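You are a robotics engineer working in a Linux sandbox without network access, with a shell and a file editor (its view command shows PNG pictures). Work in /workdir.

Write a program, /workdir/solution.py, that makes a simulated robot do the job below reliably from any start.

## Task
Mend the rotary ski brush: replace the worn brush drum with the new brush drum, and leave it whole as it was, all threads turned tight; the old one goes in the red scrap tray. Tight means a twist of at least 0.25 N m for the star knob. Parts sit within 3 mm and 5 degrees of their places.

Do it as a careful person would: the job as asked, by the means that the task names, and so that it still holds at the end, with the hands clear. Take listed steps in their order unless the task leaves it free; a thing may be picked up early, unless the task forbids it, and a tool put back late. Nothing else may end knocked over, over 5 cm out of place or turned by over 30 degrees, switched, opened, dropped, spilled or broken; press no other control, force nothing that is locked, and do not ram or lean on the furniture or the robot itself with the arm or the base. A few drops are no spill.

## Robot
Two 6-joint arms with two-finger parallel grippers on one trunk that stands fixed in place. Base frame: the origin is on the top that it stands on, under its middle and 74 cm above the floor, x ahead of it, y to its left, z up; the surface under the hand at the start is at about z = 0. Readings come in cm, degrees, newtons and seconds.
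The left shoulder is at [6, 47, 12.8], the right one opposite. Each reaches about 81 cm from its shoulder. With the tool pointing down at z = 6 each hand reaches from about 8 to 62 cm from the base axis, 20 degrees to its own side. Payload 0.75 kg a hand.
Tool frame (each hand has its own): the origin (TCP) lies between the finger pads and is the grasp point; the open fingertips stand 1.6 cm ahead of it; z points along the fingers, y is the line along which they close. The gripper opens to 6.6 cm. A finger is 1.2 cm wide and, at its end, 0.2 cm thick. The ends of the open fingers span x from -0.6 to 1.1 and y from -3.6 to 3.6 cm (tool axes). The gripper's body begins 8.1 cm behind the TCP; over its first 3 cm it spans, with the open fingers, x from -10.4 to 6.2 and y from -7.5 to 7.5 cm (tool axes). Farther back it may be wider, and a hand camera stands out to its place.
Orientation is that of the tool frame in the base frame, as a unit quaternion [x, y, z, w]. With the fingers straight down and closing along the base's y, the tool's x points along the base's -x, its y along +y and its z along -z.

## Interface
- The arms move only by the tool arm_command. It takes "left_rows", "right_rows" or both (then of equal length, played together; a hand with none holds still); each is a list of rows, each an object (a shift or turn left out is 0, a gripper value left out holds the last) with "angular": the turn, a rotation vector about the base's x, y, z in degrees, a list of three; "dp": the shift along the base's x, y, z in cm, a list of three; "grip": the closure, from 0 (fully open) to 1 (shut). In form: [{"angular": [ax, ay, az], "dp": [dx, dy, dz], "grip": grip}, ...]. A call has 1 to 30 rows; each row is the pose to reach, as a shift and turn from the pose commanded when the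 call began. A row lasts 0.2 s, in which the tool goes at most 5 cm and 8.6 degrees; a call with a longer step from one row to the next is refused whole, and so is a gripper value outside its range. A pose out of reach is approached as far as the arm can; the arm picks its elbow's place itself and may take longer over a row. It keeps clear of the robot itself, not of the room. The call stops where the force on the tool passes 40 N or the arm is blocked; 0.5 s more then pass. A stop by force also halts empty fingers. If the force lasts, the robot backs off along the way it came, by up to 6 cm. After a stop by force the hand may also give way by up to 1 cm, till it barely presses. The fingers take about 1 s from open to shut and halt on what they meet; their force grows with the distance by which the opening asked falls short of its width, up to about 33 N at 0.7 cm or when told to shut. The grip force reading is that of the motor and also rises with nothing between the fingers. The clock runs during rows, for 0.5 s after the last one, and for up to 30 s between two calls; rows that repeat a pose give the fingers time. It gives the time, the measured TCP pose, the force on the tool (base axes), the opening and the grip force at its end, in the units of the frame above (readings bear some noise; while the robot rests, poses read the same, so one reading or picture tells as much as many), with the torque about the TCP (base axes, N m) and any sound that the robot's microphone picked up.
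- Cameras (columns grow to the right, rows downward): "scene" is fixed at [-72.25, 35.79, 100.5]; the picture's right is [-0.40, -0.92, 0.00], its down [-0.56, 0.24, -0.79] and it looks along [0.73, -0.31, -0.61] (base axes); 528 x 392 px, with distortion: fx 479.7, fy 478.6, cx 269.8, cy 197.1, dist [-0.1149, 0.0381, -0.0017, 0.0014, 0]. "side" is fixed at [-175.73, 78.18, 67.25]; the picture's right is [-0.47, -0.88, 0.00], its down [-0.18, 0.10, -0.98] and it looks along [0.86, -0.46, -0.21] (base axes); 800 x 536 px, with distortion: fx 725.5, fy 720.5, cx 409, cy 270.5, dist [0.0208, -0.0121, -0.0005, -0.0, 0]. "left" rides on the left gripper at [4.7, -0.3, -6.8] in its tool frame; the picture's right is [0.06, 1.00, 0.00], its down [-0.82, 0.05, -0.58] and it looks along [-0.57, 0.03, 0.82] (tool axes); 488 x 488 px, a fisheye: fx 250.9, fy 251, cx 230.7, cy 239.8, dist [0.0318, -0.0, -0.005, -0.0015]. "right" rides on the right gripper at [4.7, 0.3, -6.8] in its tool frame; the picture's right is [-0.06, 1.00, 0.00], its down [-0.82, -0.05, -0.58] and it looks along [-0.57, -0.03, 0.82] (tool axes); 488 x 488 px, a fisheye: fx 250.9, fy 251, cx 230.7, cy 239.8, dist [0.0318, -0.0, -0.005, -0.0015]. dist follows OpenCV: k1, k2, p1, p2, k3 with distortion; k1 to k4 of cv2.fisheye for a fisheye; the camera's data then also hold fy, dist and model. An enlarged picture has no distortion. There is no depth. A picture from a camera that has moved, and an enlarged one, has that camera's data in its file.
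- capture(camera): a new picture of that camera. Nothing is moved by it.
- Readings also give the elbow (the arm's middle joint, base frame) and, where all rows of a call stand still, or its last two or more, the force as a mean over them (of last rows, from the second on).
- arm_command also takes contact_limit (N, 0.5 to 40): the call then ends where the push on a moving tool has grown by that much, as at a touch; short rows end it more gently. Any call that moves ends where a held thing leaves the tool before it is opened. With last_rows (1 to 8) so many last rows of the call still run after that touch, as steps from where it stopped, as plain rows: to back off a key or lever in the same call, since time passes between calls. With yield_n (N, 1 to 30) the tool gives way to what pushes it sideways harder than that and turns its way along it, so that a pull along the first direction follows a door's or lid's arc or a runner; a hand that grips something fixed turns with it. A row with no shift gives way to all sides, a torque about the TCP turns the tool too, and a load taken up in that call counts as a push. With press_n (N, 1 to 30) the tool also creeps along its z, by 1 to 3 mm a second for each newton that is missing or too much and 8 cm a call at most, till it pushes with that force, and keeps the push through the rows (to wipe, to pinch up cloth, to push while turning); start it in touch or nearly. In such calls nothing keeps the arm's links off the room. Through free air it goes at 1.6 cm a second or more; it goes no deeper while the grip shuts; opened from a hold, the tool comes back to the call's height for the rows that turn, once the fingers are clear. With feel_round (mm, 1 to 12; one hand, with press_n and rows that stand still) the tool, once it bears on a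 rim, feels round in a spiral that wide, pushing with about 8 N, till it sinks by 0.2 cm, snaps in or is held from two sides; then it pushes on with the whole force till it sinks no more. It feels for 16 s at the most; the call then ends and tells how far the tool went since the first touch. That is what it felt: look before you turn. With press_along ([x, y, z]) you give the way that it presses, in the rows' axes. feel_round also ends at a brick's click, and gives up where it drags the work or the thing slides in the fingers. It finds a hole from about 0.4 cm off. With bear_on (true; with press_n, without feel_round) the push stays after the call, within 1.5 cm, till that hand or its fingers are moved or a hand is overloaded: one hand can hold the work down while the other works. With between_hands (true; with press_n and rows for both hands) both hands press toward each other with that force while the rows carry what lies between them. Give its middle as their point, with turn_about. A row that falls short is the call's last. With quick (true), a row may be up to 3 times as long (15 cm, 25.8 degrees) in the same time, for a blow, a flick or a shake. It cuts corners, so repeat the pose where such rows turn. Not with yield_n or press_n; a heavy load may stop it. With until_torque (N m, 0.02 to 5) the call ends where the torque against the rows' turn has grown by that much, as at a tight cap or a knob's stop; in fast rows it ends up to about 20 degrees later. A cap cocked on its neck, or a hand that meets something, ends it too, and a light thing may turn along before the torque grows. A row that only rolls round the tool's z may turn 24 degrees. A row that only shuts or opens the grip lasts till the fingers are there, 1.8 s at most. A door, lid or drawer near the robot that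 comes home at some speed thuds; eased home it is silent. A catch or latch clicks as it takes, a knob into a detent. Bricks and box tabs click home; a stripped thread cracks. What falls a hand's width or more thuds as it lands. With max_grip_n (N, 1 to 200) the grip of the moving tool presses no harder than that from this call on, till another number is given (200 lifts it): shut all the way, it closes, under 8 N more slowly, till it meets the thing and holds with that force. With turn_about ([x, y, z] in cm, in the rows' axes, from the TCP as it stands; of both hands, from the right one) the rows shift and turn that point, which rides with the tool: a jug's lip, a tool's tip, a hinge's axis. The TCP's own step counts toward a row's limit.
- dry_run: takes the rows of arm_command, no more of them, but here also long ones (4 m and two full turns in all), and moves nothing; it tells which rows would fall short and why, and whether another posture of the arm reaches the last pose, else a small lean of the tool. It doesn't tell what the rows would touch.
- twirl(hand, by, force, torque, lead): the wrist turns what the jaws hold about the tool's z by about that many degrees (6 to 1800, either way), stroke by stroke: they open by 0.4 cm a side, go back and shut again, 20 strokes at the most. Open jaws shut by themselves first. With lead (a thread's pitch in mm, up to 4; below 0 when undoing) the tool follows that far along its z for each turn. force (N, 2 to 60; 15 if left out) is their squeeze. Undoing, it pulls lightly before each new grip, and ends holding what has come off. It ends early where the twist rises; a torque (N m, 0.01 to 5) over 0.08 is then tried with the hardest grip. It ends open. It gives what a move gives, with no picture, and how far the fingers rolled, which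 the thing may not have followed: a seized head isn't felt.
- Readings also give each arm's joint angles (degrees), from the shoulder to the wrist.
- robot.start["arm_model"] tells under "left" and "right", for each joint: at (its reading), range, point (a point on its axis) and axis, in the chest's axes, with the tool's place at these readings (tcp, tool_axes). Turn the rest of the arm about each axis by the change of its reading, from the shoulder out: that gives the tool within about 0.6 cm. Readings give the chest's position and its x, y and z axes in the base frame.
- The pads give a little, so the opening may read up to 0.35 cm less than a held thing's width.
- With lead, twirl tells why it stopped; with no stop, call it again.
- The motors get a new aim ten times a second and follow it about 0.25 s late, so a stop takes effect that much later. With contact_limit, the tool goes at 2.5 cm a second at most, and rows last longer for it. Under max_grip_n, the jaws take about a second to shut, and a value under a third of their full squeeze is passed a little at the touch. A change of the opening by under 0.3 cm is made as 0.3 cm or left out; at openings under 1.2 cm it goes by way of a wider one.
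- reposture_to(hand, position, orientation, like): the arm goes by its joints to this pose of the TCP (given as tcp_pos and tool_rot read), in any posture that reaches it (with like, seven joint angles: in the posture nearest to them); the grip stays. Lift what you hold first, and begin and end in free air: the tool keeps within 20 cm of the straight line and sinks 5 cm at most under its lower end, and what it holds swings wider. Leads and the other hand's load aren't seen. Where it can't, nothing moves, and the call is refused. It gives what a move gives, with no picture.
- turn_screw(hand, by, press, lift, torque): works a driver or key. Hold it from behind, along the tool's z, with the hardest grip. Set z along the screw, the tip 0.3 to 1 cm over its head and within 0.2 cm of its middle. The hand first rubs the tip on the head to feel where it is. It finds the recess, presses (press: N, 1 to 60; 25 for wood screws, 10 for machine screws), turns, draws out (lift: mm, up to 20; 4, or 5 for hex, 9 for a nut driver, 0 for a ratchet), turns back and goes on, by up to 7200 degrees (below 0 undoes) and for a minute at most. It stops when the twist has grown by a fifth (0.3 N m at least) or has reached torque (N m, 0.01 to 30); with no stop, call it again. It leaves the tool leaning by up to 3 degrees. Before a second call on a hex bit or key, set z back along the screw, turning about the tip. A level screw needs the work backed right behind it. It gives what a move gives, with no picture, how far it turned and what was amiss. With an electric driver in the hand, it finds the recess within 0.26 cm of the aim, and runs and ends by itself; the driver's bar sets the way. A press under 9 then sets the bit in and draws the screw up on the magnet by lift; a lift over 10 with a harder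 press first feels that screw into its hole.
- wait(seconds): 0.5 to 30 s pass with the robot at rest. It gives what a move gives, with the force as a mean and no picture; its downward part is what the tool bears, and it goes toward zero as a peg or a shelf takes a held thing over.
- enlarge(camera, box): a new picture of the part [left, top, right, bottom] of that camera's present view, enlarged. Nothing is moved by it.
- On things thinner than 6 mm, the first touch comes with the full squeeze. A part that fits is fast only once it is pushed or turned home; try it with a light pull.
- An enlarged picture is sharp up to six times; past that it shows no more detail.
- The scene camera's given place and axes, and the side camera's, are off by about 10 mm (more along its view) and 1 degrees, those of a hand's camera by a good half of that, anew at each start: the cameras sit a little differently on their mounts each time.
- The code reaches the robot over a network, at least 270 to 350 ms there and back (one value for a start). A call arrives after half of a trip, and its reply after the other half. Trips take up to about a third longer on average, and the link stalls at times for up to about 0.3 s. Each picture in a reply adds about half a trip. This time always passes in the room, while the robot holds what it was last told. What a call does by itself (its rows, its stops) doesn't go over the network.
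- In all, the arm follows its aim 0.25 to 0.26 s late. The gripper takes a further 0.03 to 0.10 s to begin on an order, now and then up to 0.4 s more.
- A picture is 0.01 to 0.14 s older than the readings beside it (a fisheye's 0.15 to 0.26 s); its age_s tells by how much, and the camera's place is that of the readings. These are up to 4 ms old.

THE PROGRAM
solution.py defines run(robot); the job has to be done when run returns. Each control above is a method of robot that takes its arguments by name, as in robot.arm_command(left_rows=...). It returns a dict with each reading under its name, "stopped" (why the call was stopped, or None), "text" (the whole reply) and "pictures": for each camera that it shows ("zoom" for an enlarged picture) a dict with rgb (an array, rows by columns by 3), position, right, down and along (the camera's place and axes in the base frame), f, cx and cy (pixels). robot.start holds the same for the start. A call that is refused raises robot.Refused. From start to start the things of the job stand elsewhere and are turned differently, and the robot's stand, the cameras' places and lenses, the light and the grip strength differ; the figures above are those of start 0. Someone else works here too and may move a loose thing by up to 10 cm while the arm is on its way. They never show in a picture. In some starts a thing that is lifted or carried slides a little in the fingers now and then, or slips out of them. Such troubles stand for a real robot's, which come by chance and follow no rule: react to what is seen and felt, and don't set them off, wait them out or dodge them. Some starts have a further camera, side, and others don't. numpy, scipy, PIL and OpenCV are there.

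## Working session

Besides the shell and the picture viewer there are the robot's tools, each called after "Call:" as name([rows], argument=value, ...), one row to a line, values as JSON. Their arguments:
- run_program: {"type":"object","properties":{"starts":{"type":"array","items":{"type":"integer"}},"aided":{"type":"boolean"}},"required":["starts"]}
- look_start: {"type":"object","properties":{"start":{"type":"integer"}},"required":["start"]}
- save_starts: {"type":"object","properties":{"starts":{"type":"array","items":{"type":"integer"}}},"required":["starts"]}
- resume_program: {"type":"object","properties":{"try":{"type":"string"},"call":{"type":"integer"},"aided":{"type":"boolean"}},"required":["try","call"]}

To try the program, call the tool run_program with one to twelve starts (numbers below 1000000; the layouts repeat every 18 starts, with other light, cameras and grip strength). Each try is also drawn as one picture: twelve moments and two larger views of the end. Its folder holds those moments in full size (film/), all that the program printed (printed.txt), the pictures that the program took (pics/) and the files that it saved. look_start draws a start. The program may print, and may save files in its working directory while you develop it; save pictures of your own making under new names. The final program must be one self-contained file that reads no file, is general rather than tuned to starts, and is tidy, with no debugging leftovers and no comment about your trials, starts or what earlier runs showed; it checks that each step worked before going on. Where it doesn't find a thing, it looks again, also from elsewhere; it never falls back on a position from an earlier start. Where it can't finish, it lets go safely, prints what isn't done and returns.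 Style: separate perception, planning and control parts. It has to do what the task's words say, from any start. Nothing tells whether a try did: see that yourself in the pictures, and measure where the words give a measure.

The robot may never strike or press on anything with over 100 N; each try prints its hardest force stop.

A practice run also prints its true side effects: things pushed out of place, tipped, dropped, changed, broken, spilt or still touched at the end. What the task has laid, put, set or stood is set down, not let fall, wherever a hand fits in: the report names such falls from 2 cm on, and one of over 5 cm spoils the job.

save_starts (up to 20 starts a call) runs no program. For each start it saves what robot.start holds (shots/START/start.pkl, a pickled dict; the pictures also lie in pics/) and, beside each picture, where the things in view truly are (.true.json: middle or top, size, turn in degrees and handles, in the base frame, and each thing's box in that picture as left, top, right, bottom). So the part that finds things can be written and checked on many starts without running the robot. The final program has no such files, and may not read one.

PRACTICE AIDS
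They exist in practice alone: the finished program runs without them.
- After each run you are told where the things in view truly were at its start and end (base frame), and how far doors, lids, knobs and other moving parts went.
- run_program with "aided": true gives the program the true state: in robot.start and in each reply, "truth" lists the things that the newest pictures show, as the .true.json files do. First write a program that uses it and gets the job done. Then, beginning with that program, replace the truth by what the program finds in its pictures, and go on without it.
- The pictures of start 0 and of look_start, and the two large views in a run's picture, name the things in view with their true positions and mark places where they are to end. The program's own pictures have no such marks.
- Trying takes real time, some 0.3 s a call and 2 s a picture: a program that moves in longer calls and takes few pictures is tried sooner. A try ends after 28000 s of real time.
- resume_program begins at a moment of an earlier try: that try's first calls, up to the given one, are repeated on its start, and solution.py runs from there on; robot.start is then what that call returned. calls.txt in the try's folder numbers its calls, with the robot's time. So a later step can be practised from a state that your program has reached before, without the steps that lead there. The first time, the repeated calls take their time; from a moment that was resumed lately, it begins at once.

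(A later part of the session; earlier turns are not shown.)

View /workdir/tmp/m.png

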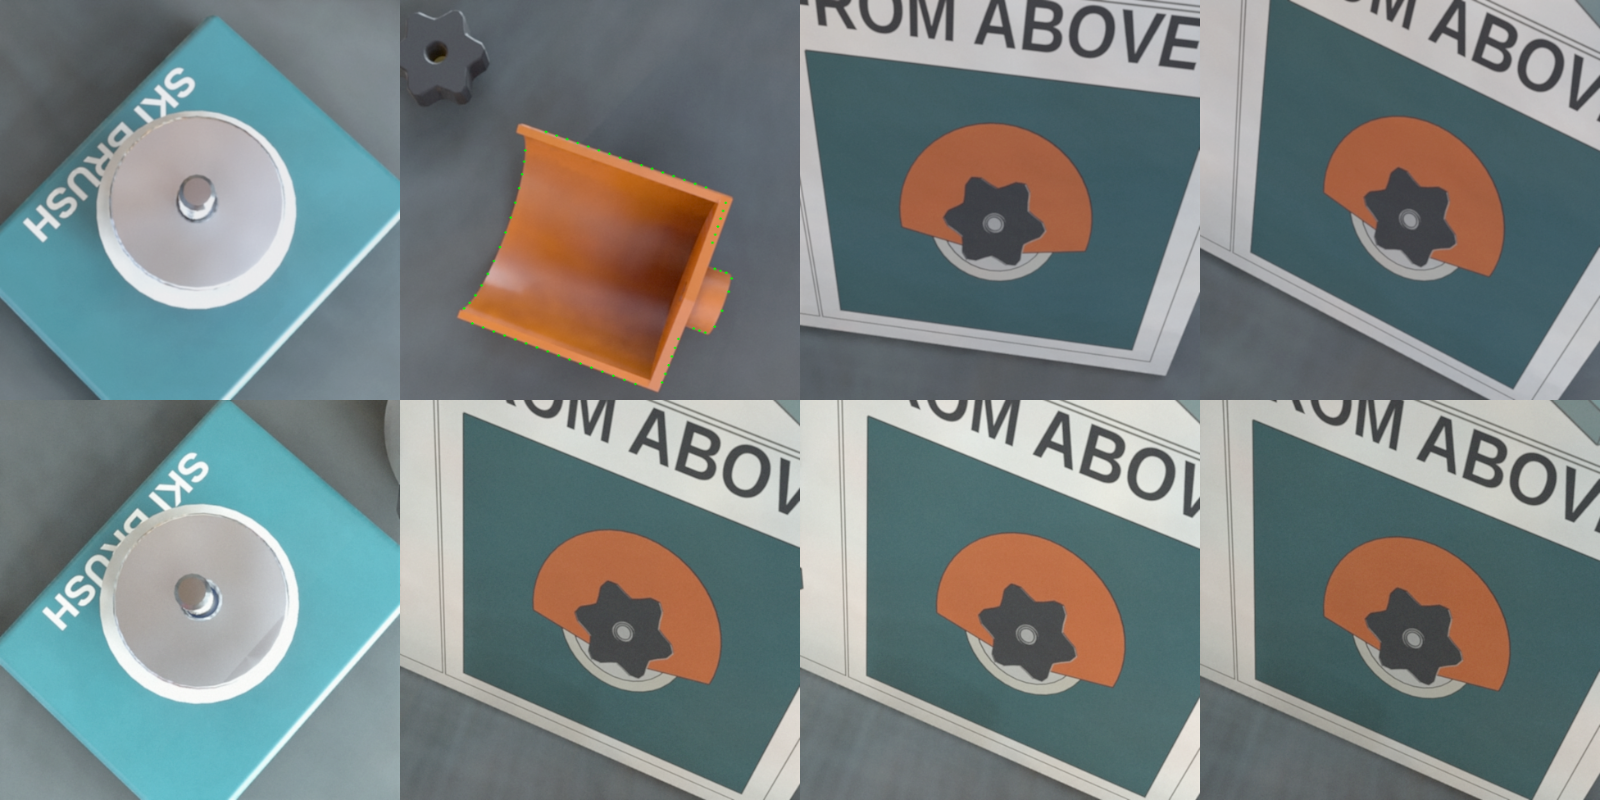

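```bash
cd /workdir; ls; wc -l src/*.py
```

```text
__pycache__
dev
old
pics
runs
shots
solution.py
src
start0
tmp
  170 src/10_geometry.py
  236 src/20_vision.py
  137 src/30_shapes.py
  149 src/35_finding.py
  206 src/50_arm.py
   34 src/55_calib.py
  201 src/60_planning.py
  524 src/70_job.py
 1657 total
```

```bash
cd /workdir; cat src/00*.py src/10*.py src/20*.py
```

```text
import itertools
from dataclasses import dataclass

import cv2
import numpy as np
from scipy.ndimage import distance_transform_edt, map_coordinates
from scipy.optimize import least_squares
from scipy.spatial.transform import Rotation


class Mishap(Exception):
    """A step did not work. It may be tried again."""


# =============================================================================
# Geometry (cm and degrees; a pose is a 4 x 4 matrix)
# =============================================================================

UP = np.array([0.0, 0.0, 1.0])


def rotation(vector):
    return Rotation.from_rotvec(vector, degrees=True).as_matrix()


def turn_of(matrix):
    return Rotation.from_matrix(matrix[:3, :3]).as_rotvec(degrees=True)


def pose(position=(0, 0, 0), axes=None):
    result = np.eye(4)
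    result[:3, 3] = position
    if axes is not None:
        result[:3, :3] = axes
    return result


def upright(position, yaw=0.0):
    return pose(position, rotation(yaw * UP))


def nudge(six):
    """The pose of a shift (first three values) and a turn (last three)."""
    return pose(six[:3], rotation(six[3:]))


def gap(target, origin):
    """The shift and turn, in base axes, that lead from origin to target."""
    return np.r_[target[:3, 3] - origin[:3, 3], turn_of(target[:3, :3] @ origin[:3, :3].T)]


def moved(origin, shift=(0, 0, 0), turn=(0, 0, 0)):
    return pose(origin[:3, 3] + shift, rotation(turn) @ origin[:3, :3])


def swung(origin, pivot, angle):
    """A pose after a turn about the vertical through pivot."""
    return upright(pivot, angle) @ pose(-np.asarray(pivot)) @ origin


def at_height(transform, height):
    return moved(transform, (height - transform[2, 3]) * UP)


def plumbed(transform, height):
    """A tilted pose, set upright about the point at this height on its axis."""
    return upright(apply(transform, height * UP) - height * UP, yaw_of(transform))


def apart(first, second):
    """How far two poses are from each other, seen from above."""
    return np.linalg.norm(first[:2, 3] - second[:2, 3])


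def apply(transform, points):
    return np.asarray(points, float) @ transform[:3, :3].T + transform[:3, 3]


def inverse(transform):
    return np.linalg.inv(transform)


def yaw_of(transform):
    return yaw_toward(transform[:3, 0])


def yaw_toward(direction):
    return np.degrees(np.arctan2(direction[1], direction[0]))


def tilt_of(transform):
    return np.degrees(np.arccos(np.clip(transform[2, 2], -1, 1)))


def wrap(angle, period=360.0):
    return (angle + period / 2) % period - period / 2


def heading(azimuth):
    return np.array([np.cos(np.radians(azimuth)), np.sin(np.radians(azimuth)), 0.0])


def leaning(azimuth, lean):
    """Tool axes with the wrist toward azimuth, the jaws level and the camera on top."""
    return rotation(azimuth * UP) @ rotation([0, lean + 180, 0])


def line(origin, target, step=2.5, turn_step=7.0):
    """Poses on the straight way from origin (left out) to target."""
    way = gap(target, origin)
    count = int(np.ceil(max(np.linalg.norm(way[:3]) / step, np.linalg.norm(way[3:]) / turn_step, 1)))
    return [moved(origin, way[:3] * k / count, way[3:] * k / count) for k in range(1, count + 1)]


class Kinematics:
    """The right arm's chain, from the model that the robot gives."""

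    def __init__(self, start):
        model = start["arm_model"]["right"]
        chest = np.array(start["chest position"])
        self.live = [k for k, axis in enumerate(model["axis"]) if any(axis)]
        self.zero = np.array(model["at"])[self.live]
        self.range = np.array(model["range"])[self.live]
        self.axes = np.array(model["axis"])[self.live]
        self.axes /= np.linalg.norm(self.axes, axis=1, keepdims=True)
        self.points = np.array(model["point"])[self.live] + chest
        tool_axes = Rotation.from_matrix(np.array(model["tool_axes"]).T).as_matrix()
        self.tool = pose(np.array(model["tcp"]) + chest, tool_axes)

    def chain(self, joints):
        """The tool's pose, and each joint's axis and point."""
        link = np.eye(4)
        axes, points = [], []
        turns = rotation(self.axes * (joints - self.zero)[:, None])
        for axis, point, turn in zip(self.axes, self.points, turns):
            axes.append(link[:3, :3] @ axis)
            points.append(link[:3, :3] @ point + link[:3, 3])
            link = link @ pose(point - turn @ point, turn)
        return link @ self.tool, np.array(axes), np.array(points)

    def forward(self, joints):
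        return self.chain(joints)[0]

    def jacobian(self, joints):
        tool, axes, points = self.chain(joints)
        return tool, np.vstack([np.radians(np.cross(axes, tool[:3, 3] - points)).T, axes.T])

    def solve(self, target, joints):
        """The joint angles near the given ones that reach target, or None."""
        joints = np.array(joints, float)
        for _ in range(30):
            tool, jacobian = self.jacobian(joints)
            error = gap(target, tool)
            if np.abs(error).max() < 1e-3:
                return joints
            step = np.linalg.solve(jacobian.T @ jacobian + 1e-6 * np.eye(6), jacobian.T @ error)
            joints += step * min(1.0, 25.0 / np.abs(step).max())
        return None

    def posture(self, target):
        """The joint angles that reach target with the elbow up and the wrist bent down, or None."""
        wrist = apply(target @ inverse(self.tool), self.points[4]) - self.points[0]
        joints = np.array([yaw_toward(wrist), 0, 90, 0, 90, 0])
        straight = self.forward(joints)
        tilt = Rotation.align_vectors([target[:3, 2]], [straight[:3, 2]])[0].as_matrix()
        joints[5] = yaw_of((tilt @ straight[:3, :3]).T @ target[:3, :3]) * np.sign(self.axes[5] @ self.tool[:3, 2])
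        joints = self.solve(target, joints)
        return None if joints is None else wrap(joints)


# =============================================================================
# Perception: pictures and the fitting of outlines to them
# =============================================================================

FAINT_EDGE = 0.015              # change of log colour per pixel, over the grain, at which an edge counts half


class View:
    """A picture with its lens and the pose of its camera."""

    def __init__(self, picture, camera=None):
        self.picture = picture
        self.rgb = picture["rgb"]
        axes = np.array([picture["right"], picture["down"], picture["along"]]).T
        self.stated = pose(picture["position"], Rotation.from_matrix(axes).as_matrix())
        self.camera = self.stated if camera is None else camera
        self.tone = cv2.GaussianBlur(np.log(self.rgb.astype(np.float32) + 12), (0, 0), 0.9)
        self.hidden = np.zeros(self.rgb.shape[:2], bool)

    def pixels(self, points):
        """Where points, given in the camera's own axes, fall in the picture."""
        lens = self.picture
        x, y, z = np.moveaxis(points, -1, 0)
        if lens.get("model") == "fisheye":
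            radius = np.hypot(x, y) + 1e-9
            angle = np.minimum(np.arctan2(radius, z), 1.45)
            scale = angle * np.polyval([*lens["dist"][::-1], 1], angle ** 2) / radius
            x, y = x * scale, y * scale
        else:
            x, y = x / np.maximum(z, 1e-3), y / np.maximum(z, 1e-3)
            if lens.get("model") == "radial":
                k1, k2, p1, p2, k3 = lens["dist"]
                r2 = np.minimum(x * x + y * y, 1.5)
                gain = np.polyval([k3, k2, k1, 1], r2)
                x, y = (x * gain + 2 * p1 * x * y + p2 * (r2 + 2 * x * x),
                        y * gain + 2 * p2 * x * y + p1 * (r2 + 2 * y * y))
        return np.stack([lens["f"] * x + lens["cx"], lens.get("fy", lens["f"]) * y + lens["cy"]], -1)

    def project(self, points):
        return self.pixels(apply(inverse(self.camera), points))

    def shows(self, pixels, margin=2):
        size = np.array(self.rgb.shape[1::-1])
        return ((pixels > margin) & (pixels < size - 1 - margin)).all(-1) & ~self.hidden[self.index(pixels)]

    def hide(self, corners):
        """Marks what lies behind the convex body with these corners as not shown."""
        edges = np.concatenate([np.linspace(a, b, 6) for a, b in itertools.combinations(corners, 2)])
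        mask = np.zeros(self.hidden.shape, np.uint8)
        cv2.fillConvexPoly(mask, cv2.convexHull(np.clip(self.project(edges), -1e4, 1e4).astype(np.int32)), 1)
        self.hidden |= cv2.dilate(mask, np.ones((13, 13), np.uint8)) > 0

    def scale(self, point):
        """Pixels to the centimetre at a point."""
        return self.picture["f"] / np.linalg.norm(point - self.camera[:3, 3])

    def index(self, pixels):
        column, row = np.moveaxis(np.clip(np.rint(pixels), 0, np.array(self.rgb.shape[1::-1]) - 1), -1, 0).astype(int)
        return row, column

    def within(self, mask, points):
        pixels = self.project(points)
        return self.shows(pixels) & mask[self.index(pixels)]

    def trace(self, points, ahead):
        """An outline's pixels, and there its unit directions along and outward."""
        pixels = self.project(points)
        along = self.project(ahead) - pixels
        along /= np.linalg.norm(along, axis=-1, keepdims=True) + 1e-12
        return pixels, along, np.stack([-along[..., 1], along[..., 0]], -1)

    def edges(self, outline, reach):
        """The few strongest edges within reach pixels across each point of an outline: their offsets and merits."""
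        pixels, along, outward = self.trace(outline.points, outline.ahead)
        steps = np.arange(-max(reach, 10) - 1, max(reach, 10) + 1.01, 0.5)
        across = pixels[:, None] + steps[None, :, None] * outward[:, None]
        profile = sum(sample(self.tone, across + side * along[:, None]) for side in (-2.4, -0.8, 0.8, 2.4)) / 4
        slope = profile[:, 2:] - profile[:, :-2]
        strength = np.linalg.norm(slope, axis=2)
        before, at, after = strength[:, :-2], strength[:, 1:-1], strength[:, 2:]
        offsets = steps[2:-2] + 0.25 * np.clip((before - after) / (before - 2 * at + after - 1e-9), -1, 1)
        expected = np.einsum("nsc,nc->ns", slope[:, 1:-1], outline.contrast) > 0.015
        faint = FAINT_EDGE + 2 * np.percentile(strength, 30, axis=1, keepdims=True)
        merits = (at >= after) * (at > before) * (np.abs(offsets) < reach) * at ** 3 / (at ** 3 + faint ** 3)
        merits *= np.where(expected | ~outline.contrast.any(1)[:, None], 1, 0.7) * self.shows(pixels)[:, None]
        best = np.argsort(-merits, axis=1)[:, :3 + reach // 6]
        return np.take_along_axis(offsets, best, 1), np.take_along_axis(merits, best, 1)

    def gradient(self, blur):
        tone = cv2.GaussianBlur(self.tone, (0, 0), blur)
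        return [cv2.Sobel(tone, cv2.CV_32F, k, 1 - k) * blur / 8 for k in (1, 0)]

    def matcher(self, outline, blur):
        """A function that tells how well the picture's gradients follow each of many placings of an outline."""
        dx, dy = self.gradient(blur)
        groups = []
        for contrast in np.unique(outline.contrast, axis=0):
            if contrast.any():
                gx, gy = dx @ contrast, dy @ contrast
                field = np.dstack([gx, gy]) / np.sqrt(gx * gx + gy * gy + (0.08 if is_hue(contrast) else 0.02) ** 2)[..., None]
            else:
                xx, xy, yy = (dx * dx).mean(2), (dx * dy).mean(2), (dy * dy).mean(2)
                field = np.dstack([xx - yy, 2 * xy]) / (xx + yy + 0.01 ** 2)[..., None]
            groups.append(((outline.contrast == contrast).all(1), 1 if contrast.any() else 2, field @ (1, -1j)))

        def match(points, ahead):
            pixels, _, outward = self.trace(points, ahead)
            score = np.zeros(points.shape[:2])
            for some, power, field in groups:
                score[:, some] = (field[self.index(pixels[:, some])] * (outward[:, some] @ (1, 1j)) ** power).real
            return mean_of_shown(score, self.shows(pixels))

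        return match


def mean_of_shown(values, shown):
    return (values * shown).sum(-1) / np.maximum(shown.sum(-1), 0.45 * shown.shape[-1])


def sample(image, pixels):
    pixels = pixels.astype(np.float32)
    return cv2.remap(image, pixels[..., 0], pixels[..., 1], cv2.INTER_LINEAR, borderMode=cv2.BORDER_REPLICATE)


@dataclass
class Outline:
    """Points on edges, a point just ahead of each, and the change of log colour outward (0: any)."""
    points: np.ndarray
    ahead: np.ndarray
    contrast: np.ndarray

    def __add__(self, other):
        return Outline(*(np.concatenate([a, b]) for a, b in zip(vars(self).values(), vars(other).values())))

    def __getitem__(self, some):
        return Outline(self.points[some], self.ahead[some], self.contrast[some])

    def at(self, transform):
        return Outline(apply(transform, self.points), apply(transform, self.ahead), self.contrast)


ANY = (0, 0, 0)
TEAL = (1, -0.5, -0.5)
ORANGE = (-1, 0.3, 0.7)
BLUE = (0.8, 0.2, -1)
RED = (-1, 0.5, 0.5)
DARK = (0.33, 0.33, 0.33)
LIGHT = (-0.33, -0.33, -0.33)


def is_hue(contrast):
    return np.any(contrast) and abs(np.sum(contrast)) < 0.1


def polyline(corners, count, contrast=ANY, closed=False):
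    corners = np.array(corners, float)
    first, second = (corners, np.roll(corners, -1, 0)) if closed else (corners[:-1], corners[1:])
    share = (0.08 + 0.84 * (np.arange(count) + 0.5) / count)[:, None]
    points, ahead = ((first[:, None] + (share + lead) * (second - first)[:, None]).reshape(-1, 3) for lead in (0, 1e-3))
    return Outline(points, ahead, np.tile(np.array(contrast, float), (len(points), 1)))


def circle(radius, height, count, contrast=ANY, span=(0, 360)):
    angles = span[0] + (np.arange(count) + 0.5) / count * (span[1] - span[0])
    points, ahead = (np.array([radius * heading(a + lead) + height * UP for a in angles]) for lead in (0, 0.05))
    return Outline(points, ahead, np.tile(np.array(contrast, float), (count, 1)))


def rectangle(length, width, height, count, contrast=ANY):
    corners = [(x * length / 2, y * width / 2, height) for x, y in ((1, -1), (1, 1), (-1, 1), (-1, -1))]
    return polyline(corners, count, contrast, closed=True)


def best_step(offsets, merits, slopes, stiffness, values, reach):
    """The change of some values that lays most points on an edge, when the points move by slopes.
    An outline has several edges near it, so this is tried from many starts."""
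    doubt = np.linalg.inv(slopes.T @ slopes / len(slopes) / (0.25 * reach) ** 2 + stiffness)
    steps = np.random.default_rng(0).multivariate_normal(0 * values, doubt, 12 * reach)
    steps[0] = 0
    for scale in np.geomspace(max(reach / 4, 1), 0.8, 7):
        support = merits / (1 + ((offsets - (steps @ slopes.T)[..., None]) / scale) ** 2) ** 2
        nearest = support.argmax(2)[..., None]
        weight, aim = (np.take_along_axis(a, nearest, 2) for a in (support, offsets[None]))
        steps = np.linalg.solve(slopes.T @ (weight * slopes) + stiffness,
                                slopes.T @ (weight * aim) - (stiffness @ values)[:, None])[..., 0]
    return steps[np.argmax(weight.sum((1, 2)) - 0.5 * ((values + steps) ** 2 @ stiffness).sum(1))]


def fit_pose(view, outline, guess, spread, reaches, pivot=(0, 0, 0)):
    """The pose at which an outline lies on edges, and the share of it that does.
    It is sought about as far from guess as spread: three shifts, then the turns about pivot
    round the picture's width, round the level line across that, and round the vertical."""
    centre = guess @ pose(pivot)
    axes = rotation(yaw_of(view.camera) * UP)
    stiffness = np.diag(1 / np.array(spread, float) ** 2)

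    def placed(values):
        return moved(centre, values[:3], axes @ values[3:]) @ pose(-np.array(pivot))

    values = np.zeros(6)
    for reach in reaches:
        laid = outline.at(placed(values))
        pixels, _, outward = view.trace(laid.points, laid.ahead)
        shifts = [view.project(apply(placed(values + 1e-3 * unit), outline.points)) - pixels for unit in np.eye(6)]
        slopes = (np.array(shifts) * outward).sum(2).T / 1e-3
        values = values + best_step(*view.edges(laid, reach), slopes, stiffness, values, reach)
    laid = outline.at(placed(values))
    offsets, merits = view.edges(laid, 3)
    hits = (merits * (np.abs(offsets) < 1.3)).max(1)
    return placed(values), float(mean_of_shown(hits, view.shows(view.project(laid.points))))


def pose_scores(view, outline, guess, shifts, yaws, blur, count):
    """How well an outline matches at all the given yaws (rows) and shifts (columns) about guess."""
    outline = outline[::max(1, len(outline.points) // count)]
    match, scores = view.matcher(outline, blur), []
    for yaw in yaws:
        turned = outline.at(moved(guess, turn=yaw * UP))
        for some in np.array_split(shifts[:, None], 1 + len(shifts) // 1000):
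            scores.append(match(turned.points + some, turned.ahead + some))
    return np.concatenate(scores).reshape(len(yaws), -1)


def search_pose(view, outline, guess, shifts, yaws=(0,), blur=2.0, count=70):
    """The best of those poses, and its score."""
    scores = pose_scores(view, outline, guess, shifts, yaws, blur, count)
    yaw, shift = np.unravel_index(scores.argmax(), scores.shape)
    return moved(guess, shifts[shift], yaws[yaw] * UP), float(scores.max())


def grid(*axes):
    """All the combinations of offsets; each axis is given as (extent, step)."""
    spans = [np.arange(-round(extent / step), round(extent / step) + 1) * step for extent, step in axes]
    return np.array(list(itertools.product(*spans)))

cat: 'src/00*.py': No such file or directory
```

```bash
cd /workdir; cat src/30*.py src/35*.py
```

```text
# =============================================================================
# Perception: the shapes of the fingers and of the parts
# =============================================================================

FINGER_EDGES = (                                     # in tool axes, y counted from the fingertip
    ((0.739, 0.007, 1.6), (-0.255, -0.013, 1.6), 6),
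    ((-0.255, -0.013, 1.6), (-2.076, 0.509, -3.42), 16),
    ((0.742, 0.173, 1.6), (1.604, 2.069, -2.62), 14),
    ((0.739, 0.007, 1.6), (1.861, 0.604, -4.02), 10),
    ((0.037, 0.201, -0.32), (-1.224, 0.553, -3.92), 6),
    ((0.142, 0.209, -0.32), (1.081, 0.616, -4.62), 6),
)
FINGER_CORNERS = ((0.74, 0, 1.6), (-0.26, 0, 1.6), (-3, 0.7, -6), (-3, 4, -6), (1.9, 2.1, -2.6), (2.6, 3.5, -5.5))


def finger_outline(opening):
    edges = [polyline([a, b], count) for a, b, count in FINGER_EDGES]
    finger = sum(edges[1:], edges[0]).at(pose([0, opening / 2, 0]))
    return finger + finger.at(np.diag([1, -1, 1, 1]))


def star_outline(height):
    lobe = ((0, 2.065), (9.2, 1.94), (18.25, 1.655), (30, 1.48), (41.75, 1.655), (50.8, 1.94))
    corners = [radius * heading(60 * k + angle) + height * UP for k in range(6) for angle, radius in lobe]
    return polyline(corners, 2, closed=True)


def guard_outline(height):
    return (circle(3.9, height, 50, ORANGE, (-5, 185))
            + polyline([(-3.86, -0.675, height), (-2.2, -0.995, height)], 6, ORANGE)
            + polyline([(2.2, -0.995, height), (3.86, -0.675, height)], 6, ORANGE))


def hexagon(radius, height, contrast):
    return polyline([radius * heading(60 * k) + height * UP for k in range(6)], 4, contrast, closed=True)


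def flanks(first, last, half_width, height, count, contrast):
    """The two sides of a round body that lies along x."""
    side = polyline([(first, -half_width, height), (last, -half_width, height)], count, contrast)
    return side + side.at(upright((first + last, 0, 0), 180))


def arch(x, radius, height, bulge, contrast):
    """Its end: a half circle that bulges up (1) or down (-1)."""
    spokes = [heading(angle) * radius for angle in np.linspace(-75, 75, 1 + int(4 * radius))]
    return polyline([(x, np.sign(x) * aside, height + bulge * up) for up, aside, _ in spokes], 1, contrast)


@dataclass(frozen=True, eq=False)
class Thing:
    """What is known of a thing beforehand. Its origin is the middle of its foot."""
    name: str
    outline: Outline        # its edges as seen from above
    face: float             # the height of most of those
    period: float           # the turn after which it looks the same; 0 for a round thing
    size: tuple             # half length, half width, rounding, height

    @property
    def radius(self):
        return np.hypot(*self.size[:2]) + self.size[2]

    def rim(self, height):
        return np.array([self.radius * heading(azimuth) + height * UP for azimuth in range(0, 360, 30)])


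@dataclass(frozen=True, eq=False)
class Part(Thing):
    """A thing that sits on the stand's shaft."""
    seat: float             # the height of its foot there
    width: float            # what the jaws read when they hold it
    grasp: float            # how far over its foot the TCP then is
    setback: float = 0      # and how far back from its axis
    bore: float = 0         # how far over its foot its bore begins
    key: float = 0          # the turn from one way that it fits to the next; 0 if any will do
    flats: float = 0        # the turn from one way to grip it to the next; 0 if any will do


@dataclass(frozen=True, eq=False)
class Fallen(Thing):
    """A part that lies on its side. The origin is under its middle, and x points to its upper end."""
    part: Part
    lie: np.ndarray         # the part's own pose in these axes
    pinch: tuple            # where the fingertips take hold of it


ARM_FOOT = np.array([6.0, -47.0, 0.0])
ROBOT_BLOCKS = [(upright((0, 0, 0)), (0, 0, 5.5, 60)),              # the trunk
                (upright(ARM_FOOT), (0, 0, 10, 3)), (upright(ARM_FOOT), (0, 0, 6, 20))]
SHAFT_TIP = 13.2
SHAFT_SIZE = (0, 0, 0.8, SHAFT_TIP)
THREAD = 0.72                   # how far the knob is from its seat when it leaves the thread
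TRAY_FLOOR = 0.4
PLATE = rectangle(14, 11, 1.26, 20, TEAL)

STAND = Thing("stand", PLATE, 1.26, 180, (7, 5.5, 0, 1.3))
WHOLE_BRUSH = Thing("brush", PLATE + guard_outline(11.28), 1.26, 360, STAND.size)
TRAY = Thing("scrap tray", rectangle(14, 12, 3, 16, RED), 3, 180, (7, 6, 0, 3))
KNOB = Part("star knob", star_outline(2.22) + circle(0.49, 2.3, 16), 2.22, 60, (0, 0, 2.1, 2.3),
            seat=12.4, width=3.55, grasp=1.7, flats=60)
GUARD = Part("dust guard", guard_outline(8.08) + circle(0.445, 9.2, 16), 8.08, 360, (0, 0, 3.9, 9.2),
             seat=3.2, width=2.18, grasp=9.6, setback=0.85, bore=7.8, key=360)
DISC = Part("clamp disc", circle(2.17, 1.17, 60) + circle(0.51, 1.2, 20), 1.2, 0, (0, 0, 2.2, 1.2),
            seat=9.8, width=4.28, grasp=1.55, setback=0.6)
WORN_DRUM = Part("worn drum", circle(1.87, 7, 40) + circle(2.68, 6.6, 40) + hexagon(0.62, 7, DARK), 7, 60, (0, 0, 2.7, 7),
                 seat=2.8, width=5.22, grasp=5.5)
NEW_DRUM = Part("new drum", circle(1.87, 7, 40, BLUE) + circle(2.7, 6.6, 40, LIGHT) + hexagon(0.62, 7, DARK), 7, 60, (0, 0, 2.7, 7),
                seat=2.8, width=5.18, grasp=5.5, key=60)
PARTS = (KNOB, GUARD, DISC, WORN_DRUM, NEW_DRUM)


def lying_drum(drum, contrast):
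    outline = flanks(-3, 3, 2.68, 2.7, 16, contrast) + arch(3.1, 2.68, 2.7, 1, contrast) + arch(-3.1, 2.68, 2.7, 1, contrast)
    return Fallen(f"fallen {drum.name}", outline, 3, 180, (3.5, 2.7, 0, 5.4), drum,
                  pose((-3.5, 0, 2.7), rotation([0, 90, 0])), pinch=(0.8, 0, 1.4))


GUARD_ON_ITS_BACK = Fallen(
    "fallen dust guard",
    flanks(-4.6, 3.48, 3.87, 4.4, 16, ORANGE) + arch(-4.6, 3.65, 3.9, -1, ORANGE)
    + polyline([(3.48, -3.84, 4.58), (3.48, -1.5, 5.03)], 6, ORANGE) + polyline([(3.48, 1.5, 5.03), (3.48, 3.84, 4.58)], 6, ORANGE)
    + flanks(3.8, 4.6, 1.19, 3.9, 3, ORANGE) + arch(4.6, 1.19, 3.9, 1, ORANGE),
    4, 360, (4.6, 3.9, 0, 5.3), GUARD, pose((-4.6, 0, 3.9), rotation([0, 90, 0]) @ rotation(-90 * UP)), pinch=(3.7, 0, 3.45))
GUARD_ON_ITS_FACE = Fallen(
    "fallen dust guard",
    flanks(-4.6, 3.4, 3.9, 1.3, 16, ORANGE) + arch(-4.75, 3.9, 0.7, 1, ORANGE) + arch(3.2, 3.9, 1.45, 1, ORANGE)
    + flanks(4.0, 4.5, 1.19, 1.5, 2, ORANGE) + arch(4.5, 1.19, 1.55, 1, ORANGE),
    3, 360, (4.6, 3.9, 0, 5.3), GUARD, pose((-4.6, 0, 0.68), rotation([0, 85, 0]) @ rotation(90 * UP)), pinch=(3.7, 0, 1.0))
FALLEN = (GUARD_ON_ITS_BACK, GUARD_ON_ITS_FACE, lying_drum(WORN_DRUM, ANY), lying_drum(NEW_DRUM, LIGHT))


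def forms_of(thing):
    """All the ways in which a thing may be found."""
    whole = thing.part if isinstance(thing, Fallen) else thing
    return [whole] + [fallen for fallen in FALLEN if fallen.part is whole]


# =============================================================================
# Perception: finding things, and the bare top between them
# =============================================================================

MAP_CORNER = np.array([-15.0, -90.0])
MAP_SIZE = (95, 120)            # cells of 1 cm
CLUTTER_HEIGHT = 28.0           # what is neither bare top nor a known thing is taken to be this tall
OVER_ALL = CLUTTER_HEIGHT + 2
REACH = 62.0                    # how far from the arm's foot a thing is sought


def bare_pixels(view):
    """The pixels that show the bare top: the largest region without edges."""
    tone = cv2.GaussianBlur(view.tone, (0, 0), 1.0)
    slope = np.hypot(*(cv2.Sobel(tone, cv2.CV_32F, k, 1 - k) / 8 for k in (0, 1))).max(2)
    light = view.rgb.max(2)
    smooth = (slope < max(0.02, 4.5 * np.percentile(slope[light > 25], 25))) & ~view.hidden & (light > 12)
    smooth = cv2.morphologyEx(smooth.astype(np.uint8), cv2.MORPH_OPEN, np.ones((5, 5), np.uint8))
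    _, labels, stats, _ = cv2.connectedComponentsWithStats(smooth, connectivity=4)
    return labels == 1 + stats[1:, cv2.CC_STAT_AREA].argmax()


def likely_pixels(view, thing):
    """The pixels where the middle of the thing may be: off the bare top, and by its hue if it has one."""
    bare, contrast = bare_pixels(view), thing.outline.contrast[0]
    if not is_hue(contrast):
        return ~bare
    hue = view.tone @ np.float32(contrast)
    return ~bare & (distance_transform_edt(hue > np.median(hue[bare]) - 0.3) < 4 * max(thing.size[:3]))


def block_distance(points, place, size):
    """How far points are from an upright block with rounded corners."""
    local = apply(inverse(place), points)
    beyond = np.abs(local[..., :2]) - size[:2]
    aside = np.linalg.norm(np.maximum(beyond, 0), axis=-1) + np.minimum(beyond.max(-1), 0) - size[2]
    return column_distance(aside, local[..., 2] - size[3])


def column_distance(aside, above):
    return np.hypot(np.maximum(aside, 0), np.maximum(above, 0)) + np.minimum(np.maximum(aside, above), 0)


def signed_distance(mask):
    return distance_transform_edt(~mask) - distance_transform_edt(mask)


def look_up(field, points):
    return map_coordinates(field, np.moveaxis(points[..., :2] - MAP_CORNER, -1, 0), order=1, mode="nearest")


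class Table:
    """Where the known things are, and a map of what else takes up room."""

    def __init__(self):
        self.places = {}                                    # of what stands on the top
        self.stack = [WORN_DRUM, DISC, GUARD, KNOB]         # what sits on the shaft, from below
        self.cells = np.dstack([np.moveaxis(np.indices(MAP_SIZE), 0, -1) + MAP_CORNER, np.zeros(MAP_SIZE)])
        self.bare = np.zeros(MAP_SIZE, bool)
        self.clutter = np.full(MAP_SIZE, 99.0)

    def seat(self, part):
        return at_height(self.places[STAND], part.seat)

    def blocks(self, ignore=()):
        blocks = ROBOT_BLOCKS + [(place, thing.size) for thing, place in self.places.items() if thing not in ignore]
        if STAND in self.places and STAND not in ignore:
            blocks += [(self.places[STAND], SHAFT_SIZE)] + [(self.seat(part), part.size) for part in self.stack]
        return blocks

    def distance(self, points, ignore=()):
        """How far points are from all that stands on the top."""
        clutter = column_distance(look_up(self.clutter, points), points[..., 2] - CLUTTER_HEIGHT)
        return np.min([clutter] + [block_distance(points, *block) for block in self.blocks(ignore)], 0)

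    def map_bare(self, views):
        self.bare = np.any([view.within(bare_pixels(view), self.cells) for view in views], 0)
        self.clutter = np.full(MAP_SIZE, 99.0)

    def map_clutter(self):
        known = np.any([block_distance(self.cells + 0.5 * UP, *block) < 3.5 for block in self.blocks()], 0)
        cores = signed_distance(~self.bare & ~known) < -3.5
        self.clutter = signed_distance(cores) - 3.0

    def spots(self, view, thing, step):
        """Points on the top, this far apart, where the map and the picture allow that the thing stands."""
        points = grid((47, step), (60, step), (0, 1)) + np.r_[MAP_CORNER + np.array(MAP_SIZE) / 2, 0]
        points = points[look_up(signed_distance(self.bare), points) < 1.5 + max(thing.size[:3])]
        points = points[(look_up(self.clutter, points) > -1) & (np.linalg.norm(points - ARM_FOOT, axis=1) < REACH)]
        for other, place in self.places.items():
            if other is not thing and isinstance(other, Part):
                points = points[np.linalg.norm(points[:, :2] - place[:2, 3], axis=1) > 2.5]
        return points[view.within(likely_pixels(view, thing), points + thing.face * UP)]


def rough_places(thing, view, table):
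    """The few places at which one wide picture suggests the thing."""
    step = np.clip(max(thing.size[:3]) / 4.5, 0.5, 1.0)
    spots, yaws = table.spots(view, thing, step), np.arange(0, thing.period or 10, 10)
    if len(spots):
        scores = pose_scores(view, thing.outline, np.eye(4), spots, yaws, blur=3 * step, count=28)
        for _ in range(4):
            yaw, spot = np.unravel_index(scores.argmax(), scores.shape)
            if scores[yaw, spot] > 0.2:
                yield upright(spots[spot], yaws[yaw])
            scores[:, np.linalg.norm(spots - spots[spot], axis=1) < 3] = 0


def likely_places(thing, views, table):
    """The places at which the thing may stand, first those on which wide pictures agree best."""
    near = grid((1.8, 0.3), (1.8, 0.3), (0, 1))
    found = []
    for guess in [guess for view in views for guess in rough_places(thing, view, table)]:
        checks = [(*search_pose(view, thing.outline, guess, near, (-5, 0, 5), blur=1.2), view) for view in views]
        found.append((sum(max(score, 0) ** 3 for _, score, _ in checks), *max(checks, key=lambda check: check[1])))
    places = []
    for _, guess, score, view in sorted(found, key=lambda entry: -entry[0]):
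        if score > 0.3 and all(apart(guess, place) > 3 for place in places):
            place, _ = fit_pose(view, thing.outline, guess, (1, 1, 0.01, 0.01, 0.01, 10), (4, 3))
            places.append(upright(place[:3, 3], yaw_of(place)))
    return places


def has_its_hue(view, thing, place):
    """Whether the picture shows the thing's hue just inside its outline. The worn drum is told by not being blue."""
    hue = thing.outline.contrast[0]
    if not is_hue(hue):
        return thing is not WORN_DRUM or not has_its_hue(view, NEW_DRUM, place)
    outline = thing.outline[(thing.outline.contrast == hue).all(1)].at(place)
    pixels, _, outward = view.trace(outline.points, outline.ahead)
    inside = sample(view.tone, (pixels - 4 * outward)[None])[0]
    return mean_of_shown(inside @ hue < -0.3, view.shows(pixels)) > 0.4


def sight(view, thing, guess, reach, rise=0.0, turn=30.0, tilt=(0, 0)):
    """The pose of a thing in a close picture, or None. It is sought within reach of guess sideways,
    within rise up and down, and turned and tilted (forward, sideways) by about so many degrees."""
    face = thing.face * UP
    step = max(reach / 14, 0.05)
    turn = min(turn, thing.period / 2)
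    shifts = grid((reach, step), (reach, step), (rise, 0.4))
    blur = max(1.5, 0.5 * step * view.scale(apply(guess, face)))
    rough, _ = search_pose(view, thing.outline, guess, shifts, grid((turn, 6))[:, 0], blur, count=45)
    spread = np.array([1, 1, max(rise, 0.15), *tilt, turn]) + 0.005
    found, share = fit_pose(view, thing.outline, rough, spread, (24, 18, 12, 8, 4)[0 if tilt[1] else 2:], face)
    height_error = 0.03 * max(13, np.linalg.norm(apply(found, face) - view.camera[:3, 3]))
    if share < 0.58 or abs(found[2, 3] - guess[2, 3]) > rise + height_error or not has_its_hue(view, thing, found):
        return None
    return found if any(tilt) else plumbed(found, thing.face)
```

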